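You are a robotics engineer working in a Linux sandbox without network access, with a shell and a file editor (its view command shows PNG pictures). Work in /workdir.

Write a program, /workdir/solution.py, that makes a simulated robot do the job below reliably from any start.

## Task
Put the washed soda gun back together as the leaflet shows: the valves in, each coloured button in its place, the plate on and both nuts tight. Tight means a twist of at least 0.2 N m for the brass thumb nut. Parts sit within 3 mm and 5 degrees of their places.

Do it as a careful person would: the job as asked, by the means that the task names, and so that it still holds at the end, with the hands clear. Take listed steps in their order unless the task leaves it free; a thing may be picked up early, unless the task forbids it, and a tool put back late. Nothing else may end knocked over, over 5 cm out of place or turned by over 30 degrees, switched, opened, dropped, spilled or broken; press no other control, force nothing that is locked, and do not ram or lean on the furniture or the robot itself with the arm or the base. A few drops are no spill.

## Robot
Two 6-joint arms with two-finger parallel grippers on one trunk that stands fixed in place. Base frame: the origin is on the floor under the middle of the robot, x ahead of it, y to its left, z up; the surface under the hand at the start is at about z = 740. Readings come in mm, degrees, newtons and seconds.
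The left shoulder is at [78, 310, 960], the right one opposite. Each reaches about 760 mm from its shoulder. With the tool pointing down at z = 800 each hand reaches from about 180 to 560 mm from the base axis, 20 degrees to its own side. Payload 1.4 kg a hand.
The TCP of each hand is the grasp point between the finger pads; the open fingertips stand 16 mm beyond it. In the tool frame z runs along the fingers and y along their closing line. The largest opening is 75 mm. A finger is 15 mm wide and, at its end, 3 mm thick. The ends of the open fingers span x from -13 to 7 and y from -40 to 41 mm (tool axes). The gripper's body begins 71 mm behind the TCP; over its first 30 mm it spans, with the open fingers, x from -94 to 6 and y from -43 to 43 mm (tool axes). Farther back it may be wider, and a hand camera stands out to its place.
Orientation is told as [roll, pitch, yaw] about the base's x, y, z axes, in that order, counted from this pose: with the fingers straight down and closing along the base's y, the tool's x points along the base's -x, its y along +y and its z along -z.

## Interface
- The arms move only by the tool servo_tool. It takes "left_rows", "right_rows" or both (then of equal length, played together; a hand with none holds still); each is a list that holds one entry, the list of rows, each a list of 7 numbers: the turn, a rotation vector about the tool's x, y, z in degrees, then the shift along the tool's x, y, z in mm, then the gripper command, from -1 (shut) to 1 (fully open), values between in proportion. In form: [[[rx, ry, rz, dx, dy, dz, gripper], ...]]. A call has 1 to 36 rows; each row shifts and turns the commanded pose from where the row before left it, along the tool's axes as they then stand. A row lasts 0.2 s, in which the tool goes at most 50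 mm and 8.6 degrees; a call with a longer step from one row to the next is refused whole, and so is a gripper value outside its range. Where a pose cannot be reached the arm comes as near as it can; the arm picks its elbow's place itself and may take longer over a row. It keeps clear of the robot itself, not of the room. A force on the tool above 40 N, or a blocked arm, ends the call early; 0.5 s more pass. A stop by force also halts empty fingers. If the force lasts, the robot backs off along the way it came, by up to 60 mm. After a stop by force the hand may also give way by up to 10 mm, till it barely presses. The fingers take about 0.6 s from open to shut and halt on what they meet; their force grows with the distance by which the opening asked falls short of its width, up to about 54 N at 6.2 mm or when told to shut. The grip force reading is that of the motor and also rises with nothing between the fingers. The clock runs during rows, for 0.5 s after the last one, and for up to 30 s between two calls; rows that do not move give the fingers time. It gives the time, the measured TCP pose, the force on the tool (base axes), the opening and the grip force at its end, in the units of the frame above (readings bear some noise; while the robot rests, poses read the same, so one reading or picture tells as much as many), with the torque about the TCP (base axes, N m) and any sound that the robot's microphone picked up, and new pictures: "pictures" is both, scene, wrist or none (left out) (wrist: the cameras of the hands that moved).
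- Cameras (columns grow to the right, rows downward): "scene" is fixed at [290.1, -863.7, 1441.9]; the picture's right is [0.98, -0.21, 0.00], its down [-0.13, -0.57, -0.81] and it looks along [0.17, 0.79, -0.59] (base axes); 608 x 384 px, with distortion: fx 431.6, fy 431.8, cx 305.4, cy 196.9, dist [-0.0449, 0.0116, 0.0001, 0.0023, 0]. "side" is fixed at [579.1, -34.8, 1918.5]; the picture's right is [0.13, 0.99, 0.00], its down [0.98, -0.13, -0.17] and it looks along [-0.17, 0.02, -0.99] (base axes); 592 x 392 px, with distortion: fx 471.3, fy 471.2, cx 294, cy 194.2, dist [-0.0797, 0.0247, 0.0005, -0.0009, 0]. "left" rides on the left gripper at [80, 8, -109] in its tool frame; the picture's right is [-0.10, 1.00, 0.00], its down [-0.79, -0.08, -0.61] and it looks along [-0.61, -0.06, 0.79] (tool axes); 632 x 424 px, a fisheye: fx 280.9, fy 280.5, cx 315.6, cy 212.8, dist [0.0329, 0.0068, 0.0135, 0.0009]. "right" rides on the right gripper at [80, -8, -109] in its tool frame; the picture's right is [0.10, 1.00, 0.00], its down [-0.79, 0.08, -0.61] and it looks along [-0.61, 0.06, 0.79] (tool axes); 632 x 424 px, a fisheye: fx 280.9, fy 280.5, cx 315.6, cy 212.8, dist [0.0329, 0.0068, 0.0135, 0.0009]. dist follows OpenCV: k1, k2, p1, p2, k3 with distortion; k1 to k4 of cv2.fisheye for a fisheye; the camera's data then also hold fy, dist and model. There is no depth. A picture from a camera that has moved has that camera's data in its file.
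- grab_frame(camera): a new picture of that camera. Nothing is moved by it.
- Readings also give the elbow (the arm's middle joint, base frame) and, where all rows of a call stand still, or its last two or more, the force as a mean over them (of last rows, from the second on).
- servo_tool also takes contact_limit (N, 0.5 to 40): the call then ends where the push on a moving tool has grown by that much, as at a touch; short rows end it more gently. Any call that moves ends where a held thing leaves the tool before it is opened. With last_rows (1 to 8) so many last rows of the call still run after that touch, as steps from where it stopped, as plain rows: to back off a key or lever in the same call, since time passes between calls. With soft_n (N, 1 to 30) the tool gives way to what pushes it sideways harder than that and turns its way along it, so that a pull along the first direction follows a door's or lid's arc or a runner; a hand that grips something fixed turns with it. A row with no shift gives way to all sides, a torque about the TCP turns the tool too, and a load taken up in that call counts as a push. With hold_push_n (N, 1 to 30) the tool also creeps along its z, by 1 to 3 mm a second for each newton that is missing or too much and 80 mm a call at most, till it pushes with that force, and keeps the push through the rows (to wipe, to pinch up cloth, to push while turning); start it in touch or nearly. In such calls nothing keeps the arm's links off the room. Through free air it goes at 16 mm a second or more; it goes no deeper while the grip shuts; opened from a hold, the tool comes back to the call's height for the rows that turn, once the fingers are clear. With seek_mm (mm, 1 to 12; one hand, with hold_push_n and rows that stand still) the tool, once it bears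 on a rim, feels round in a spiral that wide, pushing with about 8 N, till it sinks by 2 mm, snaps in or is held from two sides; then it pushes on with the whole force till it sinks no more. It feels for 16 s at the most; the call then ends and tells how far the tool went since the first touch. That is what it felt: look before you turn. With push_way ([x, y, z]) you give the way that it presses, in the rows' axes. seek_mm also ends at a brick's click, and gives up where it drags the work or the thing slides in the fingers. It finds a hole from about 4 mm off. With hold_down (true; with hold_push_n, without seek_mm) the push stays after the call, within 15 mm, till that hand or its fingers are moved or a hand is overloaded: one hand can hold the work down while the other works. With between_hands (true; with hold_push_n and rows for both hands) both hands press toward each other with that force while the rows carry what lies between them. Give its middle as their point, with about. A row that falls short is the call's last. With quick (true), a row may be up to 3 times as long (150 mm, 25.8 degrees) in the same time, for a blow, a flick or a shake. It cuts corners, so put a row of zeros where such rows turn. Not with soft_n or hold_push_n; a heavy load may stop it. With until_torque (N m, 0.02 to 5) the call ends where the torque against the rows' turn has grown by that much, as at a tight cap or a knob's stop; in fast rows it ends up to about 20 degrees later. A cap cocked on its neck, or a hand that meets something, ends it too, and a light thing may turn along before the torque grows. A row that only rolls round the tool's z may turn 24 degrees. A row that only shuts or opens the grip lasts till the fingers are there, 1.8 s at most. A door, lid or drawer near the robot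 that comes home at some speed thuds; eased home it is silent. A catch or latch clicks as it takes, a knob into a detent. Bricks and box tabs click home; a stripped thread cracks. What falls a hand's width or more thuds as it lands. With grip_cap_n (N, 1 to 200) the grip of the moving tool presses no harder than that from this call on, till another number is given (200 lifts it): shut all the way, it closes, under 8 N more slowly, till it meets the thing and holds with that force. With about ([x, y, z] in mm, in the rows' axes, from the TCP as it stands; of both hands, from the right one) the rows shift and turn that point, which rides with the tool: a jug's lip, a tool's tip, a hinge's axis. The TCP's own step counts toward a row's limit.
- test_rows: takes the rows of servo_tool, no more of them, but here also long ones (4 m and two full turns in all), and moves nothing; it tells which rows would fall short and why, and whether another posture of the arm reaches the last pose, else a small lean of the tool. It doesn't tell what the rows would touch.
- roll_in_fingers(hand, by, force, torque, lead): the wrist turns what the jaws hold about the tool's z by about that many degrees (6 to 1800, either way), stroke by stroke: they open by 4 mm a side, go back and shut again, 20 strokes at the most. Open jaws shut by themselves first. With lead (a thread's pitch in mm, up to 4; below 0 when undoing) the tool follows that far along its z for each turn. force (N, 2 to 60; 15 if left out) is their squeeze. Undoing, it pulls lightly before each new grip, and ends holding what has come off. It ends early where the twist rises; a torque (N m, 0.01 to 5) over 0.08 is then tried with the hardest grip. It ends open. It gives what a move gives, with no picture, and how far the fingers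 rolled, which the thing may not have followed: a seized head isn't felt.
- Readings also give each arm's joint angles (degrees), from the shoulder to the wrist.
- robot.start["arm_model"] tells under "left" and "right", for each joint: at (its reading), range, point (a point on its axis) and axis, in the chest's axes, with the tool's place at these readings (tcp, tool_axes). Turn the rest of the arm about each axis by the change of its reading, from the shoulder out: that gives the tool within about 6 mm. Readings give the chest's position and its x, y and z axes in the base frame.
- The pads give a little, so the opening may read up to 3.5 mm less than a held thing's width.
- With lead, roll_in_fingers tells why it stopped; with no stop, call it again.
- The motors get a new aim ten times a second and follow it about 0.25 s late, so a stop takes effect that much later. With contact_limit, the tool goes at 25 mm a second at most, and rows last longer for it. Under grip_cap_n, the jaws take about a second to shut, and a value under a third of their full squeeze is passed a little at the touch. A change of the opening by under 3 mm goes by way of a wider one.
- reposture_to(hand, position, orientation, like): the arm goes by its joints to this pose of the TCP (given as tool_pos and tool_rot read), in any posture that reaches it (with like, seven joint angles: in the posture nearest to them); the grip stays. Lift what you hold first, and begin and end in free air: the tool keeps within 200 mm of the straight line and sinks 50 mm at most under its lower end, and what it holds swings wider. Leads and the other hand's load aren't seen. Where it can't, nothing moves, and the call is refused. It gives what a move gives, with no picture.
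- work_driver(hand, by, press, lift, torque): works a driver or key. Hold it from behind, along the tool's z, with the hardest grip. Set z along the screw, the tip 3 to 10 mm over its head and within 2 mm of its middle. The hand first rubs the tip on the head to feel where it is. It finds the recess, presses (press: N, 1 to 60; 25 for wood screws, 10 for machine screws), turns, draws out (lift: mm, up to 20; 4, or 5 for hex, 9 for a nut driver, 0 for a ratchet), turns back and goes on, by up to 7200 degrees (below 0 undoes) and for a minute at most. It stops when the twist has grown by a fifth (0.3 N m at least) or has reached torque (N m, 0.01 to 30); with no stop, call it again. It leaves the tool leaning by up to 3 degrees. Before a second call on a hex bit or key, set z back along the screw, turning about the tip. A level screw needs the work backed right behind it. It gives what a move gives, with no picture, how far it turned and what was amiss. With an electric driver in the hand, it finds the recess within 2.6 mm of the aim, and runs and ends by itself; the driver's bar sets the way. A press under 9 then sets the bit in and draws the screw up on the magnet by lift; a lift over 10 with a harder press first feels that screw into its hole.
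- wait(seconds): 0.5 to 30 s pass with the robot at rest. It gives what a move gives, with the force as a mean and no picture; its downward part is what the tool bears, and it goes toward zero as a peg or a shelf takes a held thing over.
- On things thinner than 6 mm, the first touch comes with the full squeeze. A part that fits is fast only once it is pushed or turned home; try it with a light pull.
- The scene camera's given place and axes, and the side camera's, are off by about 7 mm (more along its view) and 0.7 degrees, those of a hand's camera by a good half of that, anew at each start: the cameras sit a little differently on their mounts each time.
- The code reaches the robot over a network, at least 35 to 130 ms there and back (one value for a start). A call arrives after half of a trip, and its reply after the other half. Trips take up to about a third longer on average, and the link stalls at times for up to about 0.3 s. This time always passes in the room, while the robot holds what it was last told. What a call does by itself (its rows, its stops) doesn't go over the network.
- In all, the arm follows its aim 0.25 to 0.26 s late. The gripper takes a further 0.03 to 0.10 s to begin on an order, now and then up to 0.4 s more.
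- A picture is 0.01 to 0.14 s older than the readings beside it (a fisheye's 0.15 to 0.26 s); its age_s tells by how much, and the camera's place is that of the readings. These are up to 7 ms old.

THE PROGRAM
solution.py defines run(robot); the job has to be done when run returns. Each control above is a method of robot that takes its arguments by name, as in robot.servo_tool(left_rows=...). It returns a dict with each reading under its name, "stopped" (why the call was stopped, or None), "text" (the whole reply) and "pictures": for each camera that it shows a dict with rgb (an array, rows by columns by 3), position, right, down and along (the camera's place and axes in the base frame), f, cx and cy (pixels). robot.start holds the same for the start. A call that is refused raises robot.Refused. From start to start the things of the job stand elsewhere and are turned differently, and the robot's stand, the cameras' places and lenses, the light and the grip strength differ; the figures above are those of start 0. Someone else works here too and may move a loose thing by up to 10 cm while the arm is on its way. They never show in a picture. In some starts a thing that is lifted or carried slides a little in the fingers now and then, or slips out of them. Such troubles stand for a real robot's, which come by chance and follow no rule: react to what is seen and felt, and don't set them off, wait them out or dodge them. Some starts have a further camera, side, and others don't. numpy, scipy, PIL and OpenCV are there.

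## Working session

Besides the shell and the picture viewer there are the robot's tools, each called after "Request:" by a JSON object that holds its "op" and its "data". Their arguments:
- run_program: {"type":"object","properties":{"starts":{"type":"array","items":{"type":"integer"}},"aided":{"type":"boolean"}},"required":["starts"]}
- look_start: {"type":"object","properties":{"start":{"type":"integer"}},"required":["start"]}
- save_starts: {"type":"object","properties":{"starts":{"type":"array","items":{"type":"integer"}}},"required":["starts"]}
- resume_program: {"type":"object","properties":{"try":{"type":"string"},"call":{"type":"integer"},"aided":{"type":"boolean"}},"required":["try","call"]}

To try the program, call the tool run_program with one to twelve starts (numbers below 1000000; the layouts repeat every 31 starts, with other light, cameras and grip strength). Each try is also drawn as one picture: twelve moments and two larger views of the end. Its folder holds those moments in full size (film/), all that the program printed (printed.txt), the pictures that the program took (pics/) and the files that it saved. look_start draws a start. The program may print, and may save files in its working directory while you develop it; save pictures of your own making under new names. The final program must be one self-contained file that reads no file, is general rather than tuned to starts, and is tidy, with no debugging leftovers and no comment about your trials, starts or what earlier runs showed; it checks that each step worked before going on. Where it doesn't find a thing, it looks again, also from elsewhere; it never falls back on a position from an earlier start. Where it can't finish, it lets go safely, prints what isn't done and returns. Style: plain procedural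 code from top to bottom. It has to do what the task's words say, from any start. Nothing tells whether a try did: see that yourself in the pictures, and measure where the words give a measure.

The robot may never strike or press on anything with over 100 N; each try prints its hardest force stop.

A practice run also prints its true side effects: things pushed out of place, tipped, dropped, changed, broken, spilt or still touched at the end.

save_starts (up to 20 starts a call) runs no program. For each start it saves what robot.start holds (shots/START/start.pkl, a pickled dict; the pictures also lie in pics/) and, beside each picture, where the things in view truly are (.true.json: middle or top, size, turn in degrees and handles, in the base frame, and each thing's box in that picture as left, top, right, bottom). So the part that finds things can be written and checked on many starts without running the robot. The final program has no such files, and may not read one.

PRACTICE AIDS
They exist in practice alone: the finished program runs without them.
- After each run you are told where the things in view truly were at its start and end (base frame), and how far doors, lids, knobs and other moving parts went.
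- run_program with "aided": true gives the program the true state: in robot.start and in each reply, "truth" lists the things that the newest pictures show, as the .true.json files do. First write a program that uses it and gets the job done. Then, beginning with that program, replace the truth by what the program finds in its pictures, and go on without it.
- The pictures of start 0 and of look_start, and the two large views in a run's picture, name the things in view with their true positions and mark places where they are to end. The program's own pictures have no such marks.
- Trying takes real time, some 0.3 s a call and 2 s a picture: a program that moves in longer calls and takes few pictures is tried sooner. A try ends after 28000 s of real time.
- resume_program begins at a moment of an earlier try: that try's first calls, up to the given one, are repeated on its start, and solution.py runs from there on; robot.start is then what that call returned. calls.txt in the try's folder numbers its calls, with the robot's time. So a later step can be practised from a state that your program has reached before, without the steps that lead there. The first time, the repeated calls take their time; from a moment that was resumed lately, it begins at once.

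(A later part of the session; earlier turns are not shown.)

Request:
{"op": "run_program", "data": {"starts": [1,18,6,10,11,12,14,19,20,22,25,28], "aided": true}}

```text
start 1: the program ran to its end; ended at 1276 s after 645 calls; force stops 0; side effects: none; picture: runs/032_start1/film.png
truly, at the start (base frame, mm): soda gun body middle [543.0, 17.0, 805.0], turned 100.0 degrees; gun valve middle [520.0, 324.0, 763.0], turned -108.0 degrees; blue gun button middle [499.0, -187.0, 758.0], turned 159.0 degrees; gun valve middle [651.0, -5.0, 753.0], turned -20.0 degrees; brown gun button middle [638.0, 106.0, 748.0], turned -146.0 degrees; gun valve middle [326.0, 105.0, 763.0], turned -18.0 degrees; yellow gun button middle [411.0, -10.0, 758.0], turned -50.0 degrees; gun valve middle [338.0, 19.0, 763.0], turned 62.0 degrees; green gun button middle [542.0, -358.0, 748.0], turned 169.0 degrees; gun valve middle [590.0, 339.0, 753.0], turned -106.0 degrees; red gun button middle [457.0, -189.0, 758.0], turned -5.0 degrees; gun valve middle [349.0, -88.0, 763.0], turned 12.0 degrees; orange gun button middle [356.0, 58.0, 758.0], turned 158.0 degrees; button plate middle [400.0, 155.0, 761.0], turned -90.0 degrees; brass thumb nut middle [420.0, -384.0, 751.0], turned 112.0 degrees; brass thumb nut middle [482.0, -395.0, 751.0], turned -179.0 degrees
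truly, at the end (base frame, mm): soda gun body middle [482.0, -7.0, 805.0], turned 71.0 degrees; gun valve middle [476.0, -64.0, 834.0], turned -155.0 degrees; blue gun button middle [450.0, -54.0, 847.0], turned 170.0 degrees; brown gun button middle [460.0, -27.0, 847.0], turned -157.0 degrees; gun valve middle [450.0, -54.0, 834.0], turned -47.0 degrees; yellow gun button middle [469.0, -1.0, 847.0], turned -57.0 degrees; gun valve middle [469.0, -1.0, 834.0], turned 54.0 degrees; green gun button middle [477.0, -63.0, 847.0], turned -152.0 degrees; gun valve middle [486.0, -36.0, 834.0], turned -155.0 degrees; red gun button middle [486.0, -36.0, 847.0], turned 16.0 degrees; gun valve middle [460.0, -27.0, 834.0], turned 12.0 degrees; orange gun button middle [495.0, -10.0, 847.0], turned 139.0 degrees; button plate middle [473.0, -32.0, 844.0], turned -109.0 degrees; brass thumb nut middle [454.0, -87.0, 857.0], turned 133.0 degrees; brass thumb nut middle [492.0, 22.0, 857.0], turned -153.0 degrees; door lever middle [89.0, 672.0, 1021.0], turned to -0.0 degrees (shut 0.0, open 40.0)
truly, parts that move: door lever turns from 0 (shut) to 40 (open) degrees: -0 at the start, -0 to -0 on the way, -0 at the end
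done

start 18: the program ran to its end; ended at 1239 s after 644 calls; force stops 0; side effects: none; picture: runs/032_start18/film.png
truly, at the start (base frame, mm): soda gun body middle [485.0, -47.0, 805.0], turned -90.0 degrees; gun valve middle [583.0, 74.0, 753.0], turned 66.0 degrees; blue gun button middle [569.0, -66.0, 758.0], turned -113.0 degrees; gun valve middle [602.0, 186.0, 753.0], turned -103.0 degrees; brown gun button middle [395.0, -153.0, 758.0], turned 148.0 degrees; gun valve middle [486.0, 299.0, 753.0], turned -5.0 degrees; yellow gun button middle [549.0, -366.0, 758.0], turned 154.0 degrees; gun valve middle [321.0, -24.0, 763.0], turned 2.0 degrees; green gun button middle [353.0, -86.0, 758.0], turned 1.0 degrees; gun valve middle [592.0, 140.0, 753.0], turned 162.0 degrees; red gun button middle [257.0, -235.0, 753.0], turned 91.0 degrees; gun valve middle [285.0, 156.0, 763.0], turned 86.0 degrees; orange gun button middle [297.0, -209.0, 758.0], turned -90.0 degrees; button plate middle [350.0, 105.0, 761.0], turned -90.0 degrees; brass thumb nut middle [289.0, -128.0, 761.0], turned -39.0 degrees; brass thumb nut middle [511.0, -420.0, 751.0], turned -118.0 degrees
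truly, at the end (base frame, mm): soda gun body middle [436.0, -78.0, 805.0], turned -107.0 degrees; blue gun button middle [464.0, -28.0, 847.0], turned -128.0 degrees; gun valve middle [437.0, -21.0, 834.0], turned -127.0 degrees; brown gun button middle [456.0, -55.0, 847.0], turned 168.0 degrees; gun valve middle [448.0, -82.0, 834.0], turned -32.0 degrees; yellow gun button middle [448.0, -82.0, 847.0], turned -130.0 degrees; green gun button middle [437.0, -21.0, 847.0], turned -25.0 degrees; gun valve middle [430.0, -47.0, 834.0], turned 125.0 degrees; red gun button middle [429.0, -47.0, 847.0], turned 70.0 degrees; gun valve middle [464.0, -28.0, 834.0], turned 49.0 degrees; orange gun button middle [422.0, -74.0, 847.0], turned -56.0 degrees; button plate middle [443.0, -51.0, 844.0], turned -106.0 degrees; brass thumb nut middle [460.0, 4.0, 857.0], turned -73.0 degrees; brass thumb nut middle [427.0, -107.0, 857.0], turned -112.0 degrees; door lever middle [39.0, 622.0, 1021.0], turned to -0.0 degrees (shut 0.0, open 40.0); soda gun leaflet middle [700.0, -380.0, 873.0], turned -94.0 degrees
truly, parts that move: door lever turns from 0 (shut) to 40 (open) degrees: -0 at the start, -0 to -0 on the way, -0 at the end
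done

start 6: the program ran to its end; ended at 1292 s after 670 calls; force stops 0; side effects: none; picture: runs/032_start6/film.png
truly, at the start (base frame, mm): soda gun body middle [590.0, -19.0, 804.0], turned -174.0 degrees; gun valve middle [637.0, 344.0, 753.0], turned 95.0 degrees; blue gun button middle [554.0, -348.0, 748.0], turned -142.0 degrees; gun valve middle [510.0, 228.0, 763.0], turned 56.0 degrees; brown gun button middle [576.0, -127.0, 758.0], turned 10.0 degrees; gun valve middle [630.0, 311.0, 763.0], turned 115.0 degrees; yellow gun button middle [416.0, -118.0, 758.0], turned 130.0 degrees; gun valve middle [612.0, 99.0, 763.0], turned -152.0 degrees; green gun button middle [542.0, -188.0, 758.0], turned -35.0 degrees; gun valve middle [683.0, 254.0, 753.0], turned -90.0 degrees; red gun button middle [387.0, -222.0, 758.0], turned 109.0 degrees; gun valve middle [391.0, 253.0, 763.0], turned 164.0 degrees; orange gun button middle [504.0, -132.0, 758.0], turned 115.0 degrees; button plate middle [443.0, 157.0, 761.0], turned -90.0 degrees; brass thumb nut middle [454.0, -232.0, 761.0], turned -132.0 degrees; brass thumb nut middle [387.0, -72.0, 761.0], turned -98.0 degrees
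truly, at the end (base frame, mm): soda gun body middle [420.0, -25.0, 804.0], turned 178.0 degrees; blue gun button middle [474.0, -42.0, 847.0], turned -104.0 degrees; brown gun button middle [447.0, -40.0, 847.0], turned 20.0 degrees; yellow gun button middle [419.0, -40.0, 846.0], turned 156.0 degrees; green gun button middle [475.0, -12.0, 847.0], turned -15.0 degrees; red gun button middle [447.0, -12.0, 847.0], turned 151.0 degrees; orange gun button middle [419.0, -12.0, 846.0], turned 129.0 degrees; button plate middle [448.0, -26.0, 843.0], turned -2.0 degrees; brass thumb nut middle [505.0, -28.0, 857.0], turned -142.0 degrees; brass thumb nut middle [389.0, -24.0, 856.0], turned -126.0 degrees; door lever middle [139.0, 672.0, 1021.0], turned to -0.0 degrees (shut 0.0, open 40.0)
truly, parts that move: door lever turns from 0 (shut) to 40 (open) degrees: -0 at the start, -0 to -0 on the way, -0 at the end
done

start 10: the program ran to its end; ended at 1359 s after 682 calls; force stops 0; side effects: none; picture: runs/032_start10/film.png
truly, at the start (base frame, mm): soda gun body middle [576.0, 64.0, 804.0], turned -12.0 degrees; gun valve middle [607.0, 247.0, 763.0], turned -172.0 degrees; blue gun button middle [403.0, 76.0, 758.0], turned 57.0 degrees; gun valve middle [335.0, 91.0, 763.0], turned 13.0 degrees; brown gun button middle [610.0, -65.0, 758.0], turned 31.0 degrees; gun valve middle [363.0, 9.0, 763.0], turned -43.0 degrees; yellow gun button middle [384.0, -243.0, 758.0], turned 72.0 degrees; gun valve middle [416.0, 22.0, 763.0], turned 100.0 degrees; green gun button middle [488.0, -336.0, 748.0], turned 25.0 degrees; gun valve middle [644.0, 323.0, 753.0], turned -35.0 degrees; red gun button middle [504.0, -80.0, 758.0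], turned -114.0 degrees; gun valve middle [313.0, 160.0, 753.0], turned 44.0 degrees; orange gun button middle [613.0, -234.0, 758.0], turned 76.0 degrees; button plate middle [400.0, 205.0, 761.0], turned -90.0 degrees; brass thumb nut middle [450.0, -321.0, 751.0], turned 127.0 degrees; brass thumb nut middle [507.0, -168.0, 761.0], turned 17.0 degrees
truly, at the end (base frame, mm): soda gun body middle [459.0, 25.0, 805.0], turned 12.0 degrees; gun valve middle [434.0, 6.0, 834.0], turned 146.0 degrees; blue gun button middle [402.0, 28.0, 847.0], turned 63.0 degrees; gun valve middle [456.0, 39.0, 834.0], turned -6.0 degrees; brown gun button middle [429.0, 34.0, 847.0], turned 47.0 degrees; gun valve middle [407.0, 0.0, 834.0], turned -33.0 degrees; yellow gun button middle [456.0, 39.0, 847.0], turned 103.0 degrees; green gun button middle [407.0, 1.0, 847.0], turned 62.0 degrees; gun valve middle [462.0, 12.0, 834.0], turned -82.0 degrees; red gun button middle [434.0, 6.0, 847.0], turned -115.0 degrees; gun valve middle [402.0, 28.0, 834.0], turned 36.0 degrees; orange gun button middle [462.0, 12.0, 847.0], turned 98.0 degrees; button plate middle [431.0, 20.0, 844.0], turned 11.0 degrees; brass thumb nut middle [489.0, 31.0, 857.0], turned -82.0 degrees; brass thumb nut middle [375.0, 8.0, 857.0], turned 14.0 degrees; blue parts board middle [470.0, 55.0, 754.0], turned -90.0 degrees
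done

start 11: the program ran to its end; ended at 1302 s after 650 calls; force stops 0; side effects: none; picture: runs/032_start11/film.png
truly, at the start (base frame, mm): soda gun body middle [548.0, 69.0, 805.0], turned 93.0 degrees; gun valve middle [406.0, 155.0, 763.0], turned 69.0 degrees; blue gun button middle [334.0, -170.0, 758.0], turned 28.0 degrees; gun valve middle [388.0, 44.0, 763.0], turned 31.0 degrees; brown gun button middle [507.0, -180.0, 758.0], turned 157.0 degrees; gun valve middle [589.0, 369.0, 753.0], turned 168.0 degrees; yellow gun button middle [445.0, 23.0, 758.0], turned 165.0 degrees; gun valve middle [328.0, 330.0, 763.0], turned -163.0 degrees; green gun button middle [353.0, -39.0, 758.0], turned -161.0 degrees; gun valve middle [343.0, 69.0, 763.0], turned -78.0 degrees; red gun button middle [366.0, -271.0, 758.0], turned 65.0 degrees; gun valve middle [415.0, 357.0, 763.0], turned 96.0 degrees; orange gun button middle [293.0, 183.0, 758.0], turned -60.0 degrees; button plate middle [350.0, 205.0, 761.0], turned -90.0 degrees; brass thumb nut middle [310.0, -107.0, 761.0], turned 15.0 degrees; brass thumb nut middle [455.0, -192.0, 761.0], turned 92.0 degrees
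truly, at the end (base frame, mm): soda gun body middle [439.0, 55.0, 805.0], turned 41.0 degrees; gun valve middle [428.0, 28.0, 834.0], turned 88.0 degrees; blue gun button middle [388.0, 31.0, 847.0], turned 49.0 degrees; gun valve middle [409.0, 48.0, 834.0], turned 24.0 degrees; brown gun button middle [409.0, 49.0, 847.0], turned -174.0 degrees; yellow gun button middle [431.0, 67.0, 847.0], turned 133.0 degrees; gun valve middle [388.0, 30.0, 834.0], turned 148.0 degrees; green gun button middle [407.0, 10.0, 847.0], turned -172.0 degrees; gun valve middle [407.0, 9.0, 834.0], turned -74.0 degrees; red gun button middle [427.0, 27.0, 847.0], turned 100.0 degrees; gun valve middle [431.0, 67.0, 834.0], turned 55.0 degrees; orange gun button middle [449.0, 46.0, 847.0], turned -71.0 degrees; button plate middle [419.0, 38.0, 844.0], turned 40.0 degrees; brass thumb nut middle [375.0, 0.0, 857.0], turned -8.0 degrees; brass thumb nut middle [462.0, 76.0, 857.0], turned 85.0 degrees; door lever middle [39.0, 722.0, 1021.0], turned to -0.0 degrees (shut 0.0, open 40.0)
truly, parts that move: door lever turns from 0 (shut) to 40 (open) degrees: -0 at the start, -0 to -0 on the way, -0 at the end
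done

start 12: the program ran to its end; ended at 1444 s after 723 calls; force stops 0; side effects: none; picture: runs/032_start12/film.png
truly, at the start (base frame, mm): soda gun body middle [588.0, 7.0, 802.0], turned 20.0 degrees; gun valve middle [568.0, 175.0, 763.0], turned -1.0 degrees; blue gun button middle [390.0, -197.0, 758.0], turned 127.0 degrees; gun valve middle [491.0, 369.0, 753.0], turned -135.0 degrees; brown gun button middle [255.0, -79.0, 748.0], turned -52.0 degrees; gun valve middle [343.0, 280.0, 763.0], turned -21.0 degrees; yellow gun button middle [410.0, -44.0, 758.0], turned -165.0 degrees; gun valve middle [278.0, 110.0, 763.0], turned -54.0 degrees; green gun button middle [338.0, -251.0, 758.0], turned -27.0 degrees; gun valve middle [385.0, 1.0, 763.0], turned 153.0 degrees; red gun button middle [416.0, 41.0, 758.0], turned -50.0 degrees; gun valve middle [601.0, 260.0, 753.0], turned 160.0 degrees; orange gun button middle [432.0, -138.0, 758.0], turned 153.0 degrees; button plate middle [350.0, 155.0, 761.0], turned -90.0 degrees; brass thumb nut middle [282.0, -238.0, 761.0], turned -45.0 degrees; brass thumb nut middle [393.0, -370.0, 751.0], turned -125.0 degrees
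truly, at the end (base frame, mm): soda gun body middle [456.0, 1.0, 805.0], turned 0.0 degrees; blue gun button middle [400.0, 14.0, 847.0], turned 144.0 degrees; brown gun button middle [428.0, 15.0, 847.0], turned 46.0 degrees; yellow gun button middle [456.0, 15.0, 847.0], turned -152.0 degrees; green gun button middle [400.0, -14.0, 847.0], turned 27.0 degrees; red gun button middle [428.0, -13.0, 847.0], turned -77.0 degrees; orange gun button middle [456.0, -13.0, 847.0], turned 144.0 degrees; button plate middle [428.0, 1.0, 844.0], turned 0.0 degrees; brass thumb nut middle [370.0, 1.0, 857.0], turned -32.0 degrees; brass thumb nut middle [486.0, 1.0, 857.0], turned -98.0 degrees; soda gun leaflet middle [703.0, -344.0, 873.0], turned -93.0 degrees
truly, parts that move: door lever turns from 0 (shut) to 40 (open) degrees: -0 at the start, -0 to -0 on the way, -0 at the end
brown button: left hand out of reach, approached as far as the arm can
nut 1: a nut is not where it was
done

start 14: the program ran to its end; ended at 1301 s after 648 calls; force stops 0; side effects: none; picture: runs/032_start14/film.png
truly, at the start (base frame, mm): soda gun body middle [485.0, 103.0, 805.0], turned -90.0 degrees; gun valve middle [569.0, 114.0, 763.0], turned 70.0 degrees; blue gun button middle [415.0, -146.0, 758.0], turned -7.0 degrees; gun valve middle [560.0, 286.0, 763.0], turned 71.0 degrees; brown gun button middle [403.0, 12.0, 758.0], turned 118.0 degrees; gun valve middle [417.0, 251.0, 763.0], turned -65.0 degrees; yellow gun button middle [501.0, -263.0, 748.0], turned -92.0 degrees; gun valve middle [562.0, 260.0, 763.0], turned -180.0 degrees; green gun button middle [282.0, -16.0, 758.0], turned 172.0 degrees; gun valve middle [285.0,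 202.0, 763.0], turned 30.0 degrees; red gun button middle [394.0, -93.0, 758.0], turned 29.0 degrees; gun valve middle [555.0, 213.0, 763.0], turned 59.0 degrees; orange gun button middle [277.0, -92.0, 758.0], turned 63.0 degrees; button plate middle [350.0, 255.0, 761.0], turned -90.0 degrees; brass thumb nut middle [543.0, -263.0, 751.0], turned -110.0 degrees; brass thumb nut middle [355.0, -161.0, 761.0], turned -74.0 degrees
truly, at the end (base frame, mm): soda gun body middle [425.0, 16.0, 805.0], turned -107.0 degrees; blue gun button middle [455.0, 66.0, 847.0], turned -11.0 degrees; brown gun button middle [445.0, 38.0, 847.0], turned 135.0 degrees; yellow gun button middle [437.0, 12.0, 847.0], turned -57.0 degrees; green gun button middle [428.0, 74.0, 847.0], turned -166.0 degrees; red gun button middle [419.0, 47.0, 847.0], turned 63.0 degrees; orange gun button middle [411.0, 21.0, 847.0], turned 99.0 degrees; button plate middle [433.0, 43.0, 844.0], turned -108.0 degrees; brass thumb nut middle [416.0, -13.0, 857.0], turned -102.0 degrees; brass thumb nut middle [450.0, 98.0, 857.0], turned -98.0 degrees; blue parts board middle [420.0, 104.0, 754.0], turned -90.0 degrees
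done

start 19: the program ran to its end; ended at 493 s after 179 calls; force stops 0; side effects: none; picture: runs/032_start19/film.png
truly, at the start (base frame, mm): soda gun body middle [628.0, 30.0, 803.0], turned -1.0 degrees; gun valve middle [446.0, 22.0, 763.0], turned -138.0 degrees; blue gun button middle [335.0, -53.0, 758.0], turned 40.0 degrees; gun valve middle [521.0, 113.0, 763.0], turned 65.0 degrees; brown gun button middle [641.0, -96.0, 748.0], turned -40.0 degrees; gun valve middle [584.0, 352.0, 753.0], turned -117.0 degrees; yellow gun button middle [429.0, -315.0, 758.0], turned 144.0 degrees; gun valve middle [594.0, 269.0, 763.0], turned 2.0 degrees; green gun button middle [406.0, -107.0, 758.0], turned 10.0 degrees; gun valve middle [491.0, 363.0, 753.0], turned -132.0 degrees; red gun button middle [641.0, -48.0, 748.0], turned -129.0 degrees; gun valve middle [373.0, 64.0, 763.0], turned -70.0 degrees; orange gun button middle [432.0, -173.0, 758.0], turned -43.0 degrees; button plate middle [400.0, 155.0, 761.0], turned -90.0 degrees; brass thumb nut middle [388.0, -226.0, 761.0], turned 64.0 degrees; brass thumb nut middle [588.0, -336.0, 751.0], turned 170.0 degrees
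truly, at the end (base frame, mm): soda gun body middle [576.0, 53.0, 804.0], turned -19.0 degrees; gun valve middle [375.0, -20.0, 763.0], turned -142.0 degrees; blue gun button middle [335.0, -53.0, 758.0], turned 40.0 degrees; brown gun button middle [353.0, -142.0, 758.0], turned -22.0 degrees; yellow gun button middle [429.0, -315.0, 758.0], turned 144.0 degrees; gun valve middle [594.0, 269.0, 763.0], turned 2.0 degrees; green gun button middle [406.0, -107.0, 758.0], turned 10.0 degrees; red gun button middle [372.0, -82.0, 758.0], turned -118.0 degrees; gun valve middle [373.0, 64.0, 763.0], turned -70.0 degrees; orange gun button middle [496.0, -377.0, 748.0], turned -89.0 degrees; button plate middle [400.0, 155.0, 761.0], turned -90.0 degrees; brass thumb nut middle [388.0, -226.0, 761.0], turned 64.0 degrees; brass thumb nut middle [588.0, -336.0, 751.0], turned 170.0 degrees
truly, parts that move: door lever turns from 0 (shut) to 40 (open) degrees: -0 at the start, -0 to -0 on the way, -0 at the end
looking the table over: the fingers did not shut on the thing as they should
valve 1: stopped in row 5 (left hand): the arm was blocked; the commanded pose is now the measured one
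valve 1: stopped in row 5 (left hand): the arm was blocked; the commanded pose is now the measured one
valve 1: stopped in row 5 (left hand): the arm was blocked; the commanded pose is now the measured one
not done: valve 1, valve 2, valve 3, valve 4, valve 5, valve 6, blue button, brown button, yellow button, green button, red button, orange button, plate, nut 1, tightening nut 1, nut 2, tightening nut 2

start 20: the program ran to its end; ended at 1560 s after 745 calls; force stops 0; side effects: none; picture: runs/032_start20/film.png
truly, at the start (base frame, mm): soda gun body middle [530.0, 30.0, 805.0], turned 92.0 degrees; gun valve middle [606.0, 154.0, 763.0], turned -115.0 degrees; blue gun button middle [329.0, -89.0, 758.0], turned 86.0 degrees; gun valve middle [654.0, 160.0, 753.0], turned 163.0 degrees; brown gun button middle [410.0, 67.0, 758.0], turned -46.0 degrees; gun valve middle [633.0, 199.0, 753.0], turned -51.0 degrees; yellow gun button middle [372.0, -226.0, 758.0], turned 121.0 degrees; gun valve middle [455.0, 373.0, 763.0], turned -30.0 degrees; green gun button middle [427.0, -209.0, 758.0], turned 75.0 degrees; gun valve middle [463.0, 334.0, 763.0], turned 82.0 degrees; red gun button middle [635.0, 59.0, 748.0], turned -79.0 degrees; gun valve middle [457.0, -15.0, 763.0], turned -29.0 degrees; orange gun button middle [375.0, 23.0, 758.0], turned -100.0 degrees; button plate middle [400.0, 205.0, 761.0], turned -90.0 degrees; brass thumb nut middle [309.0, 98.0, 751.0], turned -7.0 degrees; brass thumb nut middle [406.0, -88.0, 761.0], turned -153.0 degrees
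truly, at the end (base frame, mm): soda gun body middle [444.0, 40.0, 805.0], turned 43.0 degrees; gun valve middle [413.0, -8.0, 834.0], turned -142.0 degrees; blue gun button middle [394.0, 12.0, 847.0], turned 73.0 degrees; gun valve middle [454.0, 30.0, 834.0], turned 147.0 degrees; brown gun button middle [416.0, 32.0, 847.0], turned -54.0 degrees; gun valve middle [434.0, 11.0, 834.0], turned -84.0 degrees; yellow gun button middle [435.0, 51.0, 847.0], turned 145.0 degrees; gun valve middle [394.0, 13.0, 834.0], turned -81.0 degrees; green gun button middle [413.0, -8.0, 847.0], turned 104.0 degrees; gun valve middle [415.0, 31.0, 834.0], turned 52.0 degrees; red gun button middle [434.0, 11.0, 847.0], turned -68.0 degrees; gun valve middle [435.0, 51.0, 834.0], turned -14.0 degrees; orange gun button middle [455.0, 31.0, 847.0], turned -109.0 degrees; button plate middle [424.0, 21.0, 844.0], turned 43.0 degrees; brass thumb nut middle [382.0, -18.0, 857.0], turned -53.0 degrees; brass thumb nut middle [467.0, 60.0, 857.0], turned -170.0 degrees
plate: stopped in row 7 (left hand): the held thing left the tool; the commanded pose is now the measured one
done

start 22: the program ran to its end; ended at 1619 s after 772 calls; force stops 0; side effects: none; picture: runs/032_start22/film.png
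truly, at the start (base frame, mm): soda gun body middle [485.0, -97.0, 805.0], turned -90.0 degrees; gun valve middle [395.0, -139.0, 763.0], turned 40.0 degrees; blue gun button middle [418.0, -439.0, 748.0], turned -149.0 degrees; gun valve middle [301.0, -114.0, 763.0], turned 92.0 degrees; brown gun button middle [447.0, -376.0, 758.0], turned -102.0 degrees; gun valve middle [552.0, 126.0, 763.0], turned 88.0 degrees; yellow gun button middle [254.0, -291.0, 748.0], turned -34.0 degrees; gun valve middle [511.0, 273.0, 753.0], turned -99.0 degrees; green gun button middle [313.0, -291.0, 758.0], turned 12.0 degrees; gun valve middle [552.0, 90.0, 763.0], turned 99.0 degrees; red gun button middle [358.0, -211.0, 758.0], turned 44.0 degrees; gun valve middle [386.0, 210.0, 763.0], turned 135.0 degrees; orange gun button middle [407.0, -231.0, 758.0], turned -126.0 degrees; button plate middle [350.0, 55.0, 761.0], turned -90.0 degrees; brass thumb nut middle [551.0, -288.0, 761.0], turned -107.0 degrees; brass thumb nut middle [580.0, -88.0, 751.0], turned -133.0 degrees
truly, at the end (base frame, mm): soda gun body middle [395.0, -88.0, 805.0], turned -133.0 degrees; gun valve middle [405.0, -98.0, 834.0], turned 53.0 degrees; blue gun button middle [443.0, -57.0, 847.0], turned -36.0 degrees; gun valve middle [424.0, -77.0, 834.0], turned 102.0 degrees; brown gun button middle [424.0, -77.0, 847.0], turned 80.0 degrees; gun valve middle [403.0, -58.0, 834.0], turned 61.0 degrees; yellow gun button middle [406.0, -98.0, 847.0], turned -102.0 degrees; gun valve middle [422.0, -38.0, 834.0], turned -148.0 degrees; green gun button middle [422.0, -37.0, 847.0], turned 50.0 degrees; gun valve middle [385.0, -78.0, 834.0], turned 60.0 degrees; red gun button middle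 [403.0, -58.0, 847.0], turned 60.0 degrees; orange gun button middle [384.0, -79.0, 847.0], turned -113.0 degrees; button plate middle [414.0, -67.0, 844.0], turned -132.0 degrees; brass thumb nut middle [453.0, -25.0, 857.0], turned -99.0 degrees; brass thumb nut middle [374.0, -110.0, 857.0], turned -145.0 degrees; door lever middle [39.0, 572.0, 1021.0], turned to -0.0 degrees (shut 0.0, open 40.0)
truly, parts that move: door lever turns from 0 (shut) to 40 (open) degrees: -0 at the start, -0 to -0 on the way, -0 at the end
brown button: stopped in row 10 (right hand): the held thing left the tool; the commanded pose is now the measured one
done

start 25: the program ran to its end; ended at 2894 s after 1071 calls; force stops 0; side effects: none; picture: runs/032_start25/film.png
truly, at the start (base frame, mm): soda gun body middle [645.0, 13.0, 804.0], turned -27.0 degrees; gun valve middle [406.0, 256.0, 763.0], turned 122.0 degrees; blue gun button middle [585.0, -338.0, 748.0], turned 20.0 degrees; gun valve middle [372.0, 174.0, 763.0], turned 112.0 degrees; brown gun button middle [509.0, -136.0, 758.0], turned -82.0 degrees; gun valve middle [660.0, 154.0, 763.0], turned 128.0 degrees; yellow gun button middle [520.0, -380.0, 748.0], turned 20.0 degrees; gun valve middle [521.0, 223.0, 763.0], turned 36.0 degrees; green gun button middle [643.0, -369.0, 748.0], turned -130.0 degrees; gun valve middle [609.0, 339.0, 752.0], turned 28.0 degrees; red gun button middle [471.0, -16.0, 758.0], turned 0.0 degrees; gun valve middle [685.0, 206.0, 753.0], turned 39.0 degrees; orange gun button middle [392.0, 28.0, 758.0], turned 58.0 degrees; button plate middle [450.0, 155.0, 761.0], turned -90.0 degrees; brass thumb nut middle [361.0, -152.0, 751.0], turned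 143.0 degrees; brass thumb nut middle [439.0, -273.0, 761.0], turned 170.0 degrees
truly, at the end (base frame, mm): soda gun body middle [443.0, -20.0, 804.0], turned 8.0 degrees; blue gun button middle [385.0, -14.0, 846.0], turned 117.0 degrees; brown gun button middle [412.0, -10.0, 846.0], turned -59.0 degrees; yellow gun button middle [440.0, -6.0, 846.0], turned 62.0 degrees; green gun button middle [389.0, -42.0, 846.0], turned -86.0 degrees; red gun button middle [417.0, -37.0, 846.0], turned -14.0 degrees; orange gun button middle [444.0, -34.0, 846.0], turned 58.0 degrees; button plate middle [414.0, -24.0, 842.0], turned 8.0 degrees; brass thumb nut middle [358.0, -32.0, 855.0], turned 131.0 degrees; brass thumb nut middle [472.0, -16.0, 857.0], turned -156.0 degrees; door lever middle [139.0, 672.0, 1021.0], turned to -0.0 degrees (shut 0.0, open 40.0)
truly, parts that move: door lever turns from 0 (shut) to 40 (open) degrees: -0 at the start, -0 to -0 on the way, -0 at the end
valve 3: the gun is not where it was
valve 3: a valve is not where it was
valve 4: the valve does not go on
valve 6: the fingers did not shut on the thing as they should
done

start 28: the program ran to its end; ended at 1397 s after 656 calls; force stops 0; side effects: none; picture: runs/032_start28/film.png
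truly, at the start (base frame, mm): soda gun body middle [485.0, 3.0, 805.0], turned -90.0 degrees; gun valve middle [428.0, 201.0, 763.0], turned -100.0 degrees; blue gun button middle [372.0, 43.0, 758.0], turned 95.0 degrees; gun valve middle [599.0, -40.0, 753.0], turned -157.0 degrees; brown gun button middle [552.0, -350.0, 748.0], turned 2.0 degrees; gun valve middle [595.0, 307.0, 753.0], turned -89.0 degrees; yellow gun button middle [387.0, -136.0, 758.0], turned 98.0 degrees; gun valve middle [503.0, 355.0, 745.0], turned -172.0 degrees; green gun button middle [272.0, -103.0, 758.0], turned -109.0 degrees; gun valve middle [404.0, 354.0, 753.0], turned -87.0 degrees; red gun button middle [600.0, 35.0, 748.0], turned 134.0 degrees; gun valve middle [396.0, 257.0, 763.0], turned 153.0 degrees; orange gun button middle [552.0, -295.0, 758.0], turned 90.0 degrees; button plate middle [350.0, 155.0, 761.0], turned -90.0 degrees; brass thumb nut middle [555.0, -135.0, 761.0], turned 85.0 degrees; brass thumb nut middle [474.0, -338.0, 751.0], turned -175.0 degrees
truly, at the end (base frame, mm): soda gun body middle [419.0, -41.0, 805.0], turned -109.0 degrees; blue gun button middle [450.0, 7.0, 847.0], turned 77.0 degrees; gun valve middle [414.0, -10.0, 834.0], turned -154.0 degrees; brown gun button middle [441.0, -20.0, 847.0], turned 47.0 degrees; gun valve middle [423.0, 17.0, 834.0], turned -125.0 degrees; yellow gun button middle [432.0, -46.0, 847.0], turned 125.0 degrees; green gun button middle [423.0, 16.0, 847.0], turned -85.0 degrees; red gun button middle [414.0, -10.0, 847.0], turned 147.0 degrees; gun valve middle [450.0, 7.0, 834.0], turned 130.0 degrees; orange gun button middle [405.0, -37.0, 847.0], turned 138.0 degrees; button plate middle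 [427.0, -15.0, 844.0], turned -109.0 degrees; brass thumb nut middle [409.0, -70.0, 857.0], turned 72.0 degrees; brass thumb nut middle [446.0, 40.0, 857.0], turned 139.0 degrees; door lever middle [39.0, 672.0, 1021.0], turned to -0.0 degrees (shut 0.0, open 40.0)
truly, parts that move: door lever turns from 0 (shut) to 40 (open) degrees: -0 at the start, -0 to -0 on the way, -0 at the end
done
```

```bash
cd /workdir; W=200 ./lg 032_start19 0 500 'spot|FOUND|look round|lower miss|held|sight' | cut -c1-230 | head -150
```

```text
v 1/1 . 1 l 0 [271.6 444.4 1010.3] off [-0. 0.1 -1.5] F [-1.4, -0.4, -0.7] Mz -0.02 w 75.1 take command
v 2/1 . 2 r 0 [284.3 -173.4 1013.6] off [0.1 -0. -1.5] F [-0.3, 0.2, -0.6] Mz -0.01 w 74.9 take command
v 3/1 . 3 l 3 [302.4 391.5 1020.1] off [-1.4 2.4 -2.9] F [-2.1, -1.6, -2.3] Mz -0.04 w 75.1 
v 5/1 . 4 r 7 [293.9 -410.3 1019.8] off [-1.3 -0.2 -2.9] F [0.7, 0.3, 0.5] Mz -0.01 w 74.9 
v 6/1 . 5 l 4 [288.8 329.4 979.5] off [-1.2 -0.6 -0.5] F [1.6, 0.3, 1.2] Mz 0.03 w 7.6 
v1 8/1 . 6 l 5 [439.5 329.7 971.4] off [-0.5 -0.3 1.4] F [-3.2, 0.8, -0.8] Mz -0.06 w 7.6 
v2 10/1 . 7 l 8 [449.6 100.4 973.7] off [-0.4 0.4 3.7] F [1.3, -0.6, 1.3] Mz 0.01 w 7.6 
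v3 12/1 . 8 l 5 [301. 98.4 978.] off [1. -1.6 -2.] F [-1.2, -0.3, -0.7] Mz 0.04 w 7.6 
v4 14/1 . 9 l 9 [305.7 392.9 1022.5] off [1.8 3.8 -0.4] F [0.9, 0.3, -0.8] Mz 0.02 w 7.6 
v5 17/2 . 10 r 5 [289.6 -327.5 980.6] off [-0.4 2.5 0.6] F [0.4, -0.7, 1.2] Mz 0.0 w 7.6 
v6 19/2 . 11 r 5 [439.1 -330.8 973.9] off [-0.9 -0.8 3.9] F [-1.9, 0.2, -1.6] Mz 0.02 w 7.6 
v7 21/2 . 12 r 8 [450.6 -100.7 973.4] off [0.6 -0.7 3.4] F [-2.9, -1.1, -0.7] Mz 0.02 w 7.6 
v8 23/2 . 13 r 5 [299.4 -102.7 977.6] off [-0.6 -2.7 -2.4] F [2.1, 1.2, 0.9] Mz 0.01 w 7.6 
v9 25/2 . 14 r 9 [296.6 -411.3 1019.9] off [1.4 -1.1 -2.9] F [0.2, 0.7, 0.0] Mz -0.04 w 7.6 
v10 25/7 fit gun [0.49 0.33 0.25 0.67 0.3 0.3] [586.01 29.49 837.43] -0.86 ('soda g', [628.0, 30.0, 803.0], 'tilt', 1, 'yaw', -1.0)
v10 25/8 calibrate [0.69 0.77 0.47] gun [586.66 29.24 837.04] -1.2 [0.03 0.1 0.14 4.38 0.65 0.1 2.64 0.07 -0.71 0.02 0.03 0.] [0.04 0.05 0.07 3.23 -0.32 -0.69 -2.31 0.11 -0.4 -0. 0.02 0.]
v10 38/10 . 15 r 18 [610.7 -87.8 865.2] off [-5.3 -3.5 5.4] F [-1.7, -1.8, 0.4] Mz -0.01 w 7.6 
v11 38/10 look round [617.48 -94.75 750.] 0.78 ('right', (191.80507218719706))
v11 42/11 . 16 r 16 [348.7 160.7 852.6] off [3.7 3. 6.] F [-1.3, -1.7, -0.2] Mz -0.04 w 7.6 
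v12 42/11 look round [362.58 160.34 774.09] 0.37 ('right', (185.71902850442635))
v12 46/11 . 17 r 14 [404.6 -149.1 829.6] off [-0.2 3.8 -2.9] F [1.6, 0.7, -1.2] Mz 0.02 w 7.6 
v13 46/11 look round [410.46 -169.68 760.04] 0.34 ('right', (185.08322076472606))
v13 48/11 . 18 r 10 [556. -316.3 826.1] off [1.3 1.6 3.6] F [-2.6, 0.3, -0.5] Mz -0.02 w 7.6 
v14 48/11 look round [560.4 -334.73 750.] 0.38 ('right', (187.19643528532512))
v14 52/11 . 19 r 12 [296.5 -415.9 1019.9] off [3.6 -5.9 -2.4] F [2.3, -2.0, 1.0] Mz -0.02 w 7.6 
v14 55/11 . 20 l 13 [557.6 351.9 820.1] off [2.3 1.6 2.6] F [-4.6, 0.5, 0.1] Mz 0.0 w 7.6 
v15 55/11 look round [566.64 349.27 750.] 0.2 ('left', (186.21377800414615))
v15 59/12 . 21 l 17 [311.2 -36.6 824.3] off [0.7 1.6 -3.3] F [2.0, -1.3, -0.4] Mz -0.01 w 7.6 
v16 59/12 look round [311.5 -49.64 760.04] 0.26 ('left', (184.17134200702887))
v16 63/12 . 22 l 13 [544. 64.2 910.8] off [1.2 1. 5.6] F [0.2, 0.6, 0.9] Mz -0.02 w 7.6 
v17 63/12 look round [554.53 34.27 765.42] 0.1 ('left', (235.4180163933111))
v17 67/12 . 23 l 16 [309.2 386.9 1019.9] off [2.7 -2.2 -2.3] F [1.1, 0.5, -0.2] Mz -0.01 w 7.6 
v17 70/12 . 24 r 12 [390.5 -314.1 834.9] off [0.6 -0.8 2.3] F [0.0, -0.7, 1.1] Mz -0.04 w 7.6 
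v18 70/12 look round [407.4 -310.67 760.06] 0.12 ('right', (186.75973404774837))
v18 73/13 . 25 r 11 [291.6 -410.3 1018.2] off [-1.2 -0.2 -4.1] F [0.2, 0.4, -1.5] Mz 0.03 w 7.6 
v18 77/13 . 26 l 14 [607.5 267.6 823.3] off [2.3 -0.1 5.8] F [-3.2, 0.3, -0.1] Mz 0.0 w 7.6 
v19 77/13 look round [614.62 274.25 750.] 0.09 ('left', (187.52202121457123))
v19 80/13 . 27 l 11 [345.9 322.2 817.4] off [0.3 -0.8 -0.1] F [0.8, -0.8, -0.8] Mz -0.03 w 7.6 
v20 80/13 look round [344.64 334.35 750.] 0.08 ('left', (185.73101806103406))
v20 84/13 . 28 l 14 [344.8 63.4 828.] off [-0.7 2. 0.5] F [-0.8, 0.8, -0.2] Mz -0.01 w 7.6 
v21 84/13 look round [356.54 64.34 760.01] 0.09 ('left', (186.34968307943362))
v21 87/14 . 29 l 14 [306.3 389.2 1019.8] off [-0.2 0.1 -2.4] F [0.9, -0.7, -0.1] Mz 0.0 w 7.6 
v21 92/14 . 30 r 18 [542.5 -50. 868.9] off [-0.4 -1.4 2.6] F [-1.2, -1.1, 0.1] Mz -0.03 w 7.6 
v22 92/14 look round [584.51 -25.74 760.] 0.07 ('right', (233.84661809613462))
v22 92/16 calibrate [0.66 0.77 0.48] gun [586.88 29.76 837.03] -0.87 [-0.01 0.15 0.3 4.41 0.58 0.07 2.9 0.23 -1.78 -0.01 -0.13 -0.] [0.04 0.15 0.2 3.11 -0.28 -0.7 -3.11 -0.39 -0.66 0.01 -0.1 0.]
v22 92/21 fit gun [0.66 0.33 0.34 0.52 0.28 0.37] [586.89 29.74 837.03] -0.93 ('soda g', [628.0, 30.0, 803.0], 'tilt', 1, 'yaw', -1.0)
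v22 92/22 calibrate [0.66 0.77 0.48] gun [586.92 29.93 836.98] -0.86 [-0. 0.15 0.29 4.43 0.58 0.07 2.93 0.26 -1.69 -0.01 -0.12 -0.] [0.05 0.15 0.2 3.12 -0.28 -0.7 -2.97 -0.34 -0.59 0.01 -0.09 0.]
v22 92/24 spot False [584. -344. 750.] 3 nut [572. -337. 751.] 0 0.71
v22 92/25 spot False [407. -311. 760.] 3 button [413. -316. 758.] 0 0.6
v22 92/25 spot False [623. -101. 750.] 3 button [625. -97. 748.] 0 0.61
v22 92/25 spot False [410. -176. 760.] 3 button [416. -176. 758.] 0 0.72
v22 92/25 spot False [623. -44. 750.] 3 button [625. -49. 748.] 0 0.75
v22 92/25 spot False [626. -92. 750.] 3 button [625. -97. 748.] 0 0.61
v22 92/26 spot False [623. -56. 750.] 3 button [625. -49. 748.] 0 0.76
v22 92/26 spot False [386. -113. 760.] 3 button [390. -109. 759.] 0 0.66
v22 92/26 spot False [626. -146. 750.] 3 valve [631. -151. 754.] 0 0.23
v22 92/26 spot False [560. -332. 750.] 3 nut [572. -337. 751.] 0 0.73
v22 92/26 spot False [386. -104. 760.] 3 button [390. -109. 759.] 0 0.66
v22 92/27 spot False [410. -323. 760.] 3 button [413. -316. 758.] 0 0.6
v22 92/27 spot False [602. -95. 760.] 3 button [616. -94. 758.] 0 0.49
v22 92/27 spot False [371. -215. 760.] 3 nut [372. -229. 761.] 0 0.68
v22 92/27 spot False [314. -50. 760.] 3 button [319. -55. 758.] 0 0.76
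v22 92/27 spot False [566. -344. 750.] 3 nut [572. -337. 751.] 0 0.72
v22 92/28 spot False [614. -89. 750.] 3 button [625. -97. 748.] 0 0.61
v22 92/28 spot False [575. -326. 760.] 3 nut [572. -337. 751.] 0 0.71
v22 92/28 spot False [578. 271. 760.] 3 valve [579. 268. 763.] 0 0.71
v22 92/28 spot False [356. 64. 760.] 3 valve [357. 63. 763.] 0 0.68
v22 92/28 spot False [359. -221. 760.] 3 nut [372. -229. 761.] 0 0.68
v22 92/28 spot False [506. 112. 760.] 3 valve [505. 113. 763.] 0 0.53
v22 92/29 spot False [323. -53. 760.] 3 button [319. -55. 758.] 0 0.76
v22 92/29 spot False [602. -44. 760.] 3 button [617. -53. 758.] 0 0.63
v22 92/29 spot False [602. -56. 760.] 3 button [617. -53. 758.] 0 0.63
v22 92/29 spot False [431. 22. 760.] 3 valve [430. 22. 763.] 0 0.73
v22 92/29 spot False [497. 112. 760.] 3 valve [505. 113. 763.] 0 0.51
v22 92/30 spot False [374. -239. 760.] 3 nut [372. -229. 761.] 0 0.71
v22 92/30 spot False [473. 364. 750.] 3 valve [475. 362. 753.] 0 0.7
v22 92/30 spot False [563. 349. 750.] 3 valve [569. 352. 753.] 0 0.57
v22 92/30 spot False [473. 229. 778.] 3 valve [483. 235. 781.] 0 0.17
v22 92/30 spot False [485. 376. 750.] 3 valve [475. 362. 753.] 0 0.44
v22 92/30 FOUND button [318.63 -54.53 758.44] tilt 0.01 67.7 0.76 [-0.67 -0.45 0.18]
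v22 92/30 FOUND button [625.28 -49.07 748.38] tilt 0.01 -170.55 0.76 [1.21 -0. 0.11]
v22 92/30 FOUND valve [430.11 21.72 763.46] tilt 0.0 77.64 0.73 [-0.01 -0.03 -0.46]
v22 92/31 FOUND nut [572.37 -337.44 750.89] tilt 0.02 -36.51 0.73 [0.22 0.89 -0.38]
v22 92/31 FOUND button [415.85 -175.54 758.48] tilt 0.0 161.88 0.72 [0.65 0.57 -0.07]
v22 92/31 FOUND nut [371.92 -229.09 760.93] tilt 0.02 -66.31 0.71 [0.27 0.92 -0.2]
v22 92/31 FOUND valve [578.64 268.32 763.47] tilt 0.01 -86.61 0.71 [-0.08 -0.05 -0.44]
v22 92/31 FOUND valve [474.68 362.17 753.47] tilt 0.0 -87.51 0.7 [0.05 0.05 -0.43]
v22 92/31 FOUND valve [357.42 63.3 763.46] tilt 0.0 -105.17 0.68 [-0.03 0.02 -0.18]
v22 92/31 FOUND button [390.34 -109.29 758.6] tilt 0.0 170.74 0.66 [-0.87 0.56 -0.56]
v22 92/31 FOUND button [625.39 -97.11 748.38] tilt 0.0 -173.45 0.61 [0.39 0.2 -0.51]
v22 92/31 FOUND button [413.14 -315.55 758.44] tilt 0.01 -156.98 0.6 [0.21 0.89 -0.41]
v22 92/31 FOUND valve [568.92 351.61 753.47] tilt 0.01 -102.29 0.57 [0.04 0.03 -0.75]
v22 92/31 FOUND valve [505.23 112.57 763.46] tilt 0.0 -111.76 0.53 [-0.03 -0.04 -0.54]
v22 92/33 gun cost 71.68 barred 1 options 82
v22 92/33 drag 22.97 0 [-56.57 56.57 0.] to [528.53 72.87 838.] -14.48 blockers 2
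v22 92/36 RELAY valve [430.11 21.72 763.46] 0.0 right 397.64 25.0
v22 116/36 . 31 r 8 [427.5 18. 836.2] off [0.1 -1.7 9.] F [0.9, 1.7, 0.5] Mz -0.02 w 23.6 
v23 116/36 sight valve [428.65 19.81 763.39] moved [-1.46 -1.9 -0.07] tilt 0.01 0.74 reverse 0.4 ('gun va', [446.0, 22.0, 763.0], 'tilt', 0, 'yaw', -138.0)
v23 119/36 . 32 r 9 [426.3 17. 786.7] off [1. 3.4 6.3] F [0.7, 0.5, 1.1] Mz -0.01 w 23.6 
v23 119/36 lower miss [-0.3 0.8 0.39] had [0. 0. 0.]
v23 120/36 . 33 r 2 [426.6 17.1 787.8] off [0.3 0.1 1.1] F [-1.8, -0.3, 1.7] Mz -0.03 w 23.6 
v24 120/36 sight valve [431.47 19.94 763.1] moved [2.82 0.12 -0.29] tilt 0.01 0.84 reverse 0.29 ('gun va', [446.0, 22.0, 763.0], 'tilt', 0, 'yaw', -138.0)
v24 120/36 take miss [2.24 0.81 -0.99]
v24 121/36 . 34 r 1 [427.1 16.6 788.] off [0.2 0.4 1.2] F [0.1, 0.2, 0.9] Mz -0.02 w 23.6 
v24 122/36 . 35 r 2 [427.1 16.7 788.] off [0.2 0.5 1.2] F [-1.3, -0.2, -0.1] Mz -0.01 w 10.5 
v24 124/36 . 36 r 6 [426.5 16.5 822.6] off [-3.4 -2.6 -10.6] F [-0.4, -0.7, 0.1] Mz -0.01 w 10.5 
v25 124/36 held scores 0.6 0.62 0.61 0.0
v25 124/36 held [5.27 0.04 24.74] axis [-0.41 -0. -0.91] moved [-0.31 0.04 -0.09] 0 at [431.04 19.89 797.97] ('gun va', [446.0, 22.0, 798.0], 'tilt', 0, 'yaw', -138.0)
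v25 124/37 set down 0.89 [500. -240. 763.54] 0.88
v25 128/37 . 37 r 13 [494.7 -239.5 836.] off [0.4 0.5 2.8] F [-0.3, 0.3, 0.1] Mz -0.01 w 10.5 
v26 131/37 . 38 r 9 [493.5 -240.1 796.1] off [1.8 2.6 5.9] F [0.3, -0.3, 0.7] Mz -0.03 w 10.5 
v26 131/37 lower miss [1.25 0.05 0.08] had [-0.1 0.28 0.14]
v26 134/37 . 39 r 12 [495.8 -240.1 787.2] off [9.5 0.8 9.2] F [-0.3, 0.2, 2.6] Mz 0.0 w 10.5 
v26 135/37 . 40 r 2 [495. -240.1 787.4] off [-0.8 -0. 0.2] F [-2.1, -0.2, 0.0] Mz 0.03 w 26.4 
v26 136/37 . 41 r 6 [495. -240.3 821.8] off [-4. -0.8 -10.] F [-0.8, 0.7, -1.7] Mz -0.03 w 26.4 
v27 136/38 sight valve [501.41 -240.01 763.42] moved [0.38 -0.03 -0.06] tilt 0.0 0.85 reverse 0.21 ('gun va', [516.0, -238.0, 763.0], 'tilt', 0, 'yaw', -176.0)
v27 136/39 RELAY valve [505.23 112.57 763.46] 0.0 left -11.76 25.0
v27 141/39 . 42 r 11 [292.7 -411. 1019.5] off [0.7 -0.5 -1.6] F [0.4, 0.9, 0.6] Mz -0.06 w 26.4 
v27 145/40 . 43 l 15 [499.5 115. 830.2] off [-2.4 1.7 3.] F [-1.5, 0.8, 1.0] Mz -0.03 w 24.0 
v28 145/40 sight valve [504.22 112.53 763.39] moved [-1.01 -0.05 -0.07] tilt 0.01 0.81 reverse 0.21 ('gun va', [521.0, 113.0, 763.0], 'tilt', 0, 'yaw', 65.0)
v28 148/40 . 44 l 9 [501. 112.7 787.7] off [4. 0.6 7.2] F [-0.5, 1.0, 0.0] Mz -0.03 w 24.0 
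v28 148/40 lower miss [-0.06 0.47 -0.56] had [0. 0. 0.]
v28 149/40 . 45 l 2 [501.6 113.2 788.3] off [0.6 0.5 0.6] F [0.0, 1.0, 0.1] Mz 0.0 w 24.0 
v29 149/40 sight valve [504.69 111.78 763.2] moved [0.47 -0.75 -0.19] tilt 0.0 0.79 reverse 0.23 ('gun va', [521.0, 113.0, 763.0], 'tilt', 0, 'yaw', 65.0)
v29 149/40 take miss [-0.17 -0.74 -1.32]
v29 150/40 . 46 l 1 [501.2 112.4 788.3] off [0.4 0.6 0.6] F [-0.8, 1.2, -0.1] Mz -0.05 w 24.0 
v29 151/40 . 47 l 2 [501.5 112.4 788.4] off [0.7 0.6 0.8] F [0.2, 0.5, 1.0] Mz -0.02 w 10.4 
v29 153/40 . 48 l 6 [502.4 113.3 823.2] off [-2.6 2.5 -10.3] F [0.1, 0.5, -1.3] Mz 0.01 w 10.4 
v30 153/40 held scores 0.69 0.7 0.67 0.0
v30 153/40 held [7.4 -0.22 24.14] axis [-0.42 -0. -0.91] moved [-0.28 -0.22 -0.11] 0 at [505.68 112.4 798.18] ('gun va', [521.0, 113.0, 797.0], 'tilt', 0, 'yaw', 65.0)
v30 153/40 set down 0.86 [420. 300. 763.57] 0.35
v30 156/41 . 49 l 10 [420.7 301.7 835.5] off [4.2 1.5 2.] F [-0.1, 0.8, 0.6] Mz -0.01 w 10.4 
v31 159/41 . 50 l 9 [416.5 301. 795.8] off [3.3 2.8 4.5] F [0.4, 0.2, 0.5] Mz 0.01 w 10.4 
v31 159/41 lower miss [0.18 -0.77 0.73] had [-0.02 0.17 -0.2]
v31 162/41 . 51 l 12 [415. 299.6 787.7] off [6.8 -0.6 7.1] F [-0.1, 0.1, 2.4] Mz -0.01 w 10.4 
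v31 163/41 . 52 l 2 [414.4 299.6 788.2] off [-0.6 0. 0.4] F [1.6, 0.1, -0.5] Mz -0.01 w 26.3 
v31 165/41 . 53 l 6 [415.9 300.4 826.3] off [-2.9 0.8 -4.7] F [0.2, 0.3, -1.1] Mz 0.02 w 26.3 
v32 165/41 sight valve [418.87 300.19 763.51] moved [0.54 0.88 -0.03] tilt 0.01 0.78 reverse 0.23 ('gun va', [435.0, 299.0, 763.0], 'tilt', 0, 'yaw', 76.0)
v32 169/41 . 54 l 13 [526. 31.8 899.8] off [0.4 -1.4 2.3] F [-2.5, 1.7, -1.7] Mz -0.01 w 22.5 
v33 169/41 gun [586.64 29.5 835.42] moved [-0.28 -0.43 -0.16] tilt 1.5 0.63
v33 171/41 . 55 l 9 [524.8 31.8 862.5] off [2.5 0.6 7.6] F [1.1, 0.3, 0.6] Mz -0.01 w 22.5 
v33 171/41 lower miss [0.46 0.95 -0.22] had [0.04 -0.1 0.06]
v33 172/41 . 56 l 2 [524.6 31.9 860.8] off [2.3 0.6 5.9] F [-3.0, 1.9, -0.1] Mz -0.07 w 5.3 
v33 174/42 . 57 l 5 [519.6 49. 865.9] off [-6.8 0.2 -48.4] F [7.7, -4.0, -11.7] Mz -0.04 w 5.3 
v33 174/42 pull 0 [15.46 -16.1 3.67] roll -1.37 F [-8.27 3.88 -11.7] over [-115. -116. 131. 130.]
v33 176/42 . 58 l 5 [508.7 58.8 865.9] off [-6.8 -1. -45.8] F [6.2, -4.0, -11.1] Mz -0.03 w 5.3 
v33 176/42 pull 0 [30.09 -25.14 3.59] roll -1.26 F [-7.21 3.69 -11.1] over [-120. -125. 125. 121.]
v33 177/42 . 59 l 5 [499. 67.1 865.9] off [-6.2 -3.1 -43.4] F [9.8, -6.4, -11.7] Mz -0.02 w 5.3 
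v33 177/42 pull 0 [42.78 -31.09 3.61] roll -1.16 F [-11.46 5.25 -11.7] over [-132. -142. 113. 103.]
v33 179/42 . 60 l 5 [488.7 77.2 865.5] off [-7.6 -2.1 -41.8] F [6.9, -4.3, -11.2] Mz 0.0 w 5.3 
```

View /workdir/runs/032_start19/film.png

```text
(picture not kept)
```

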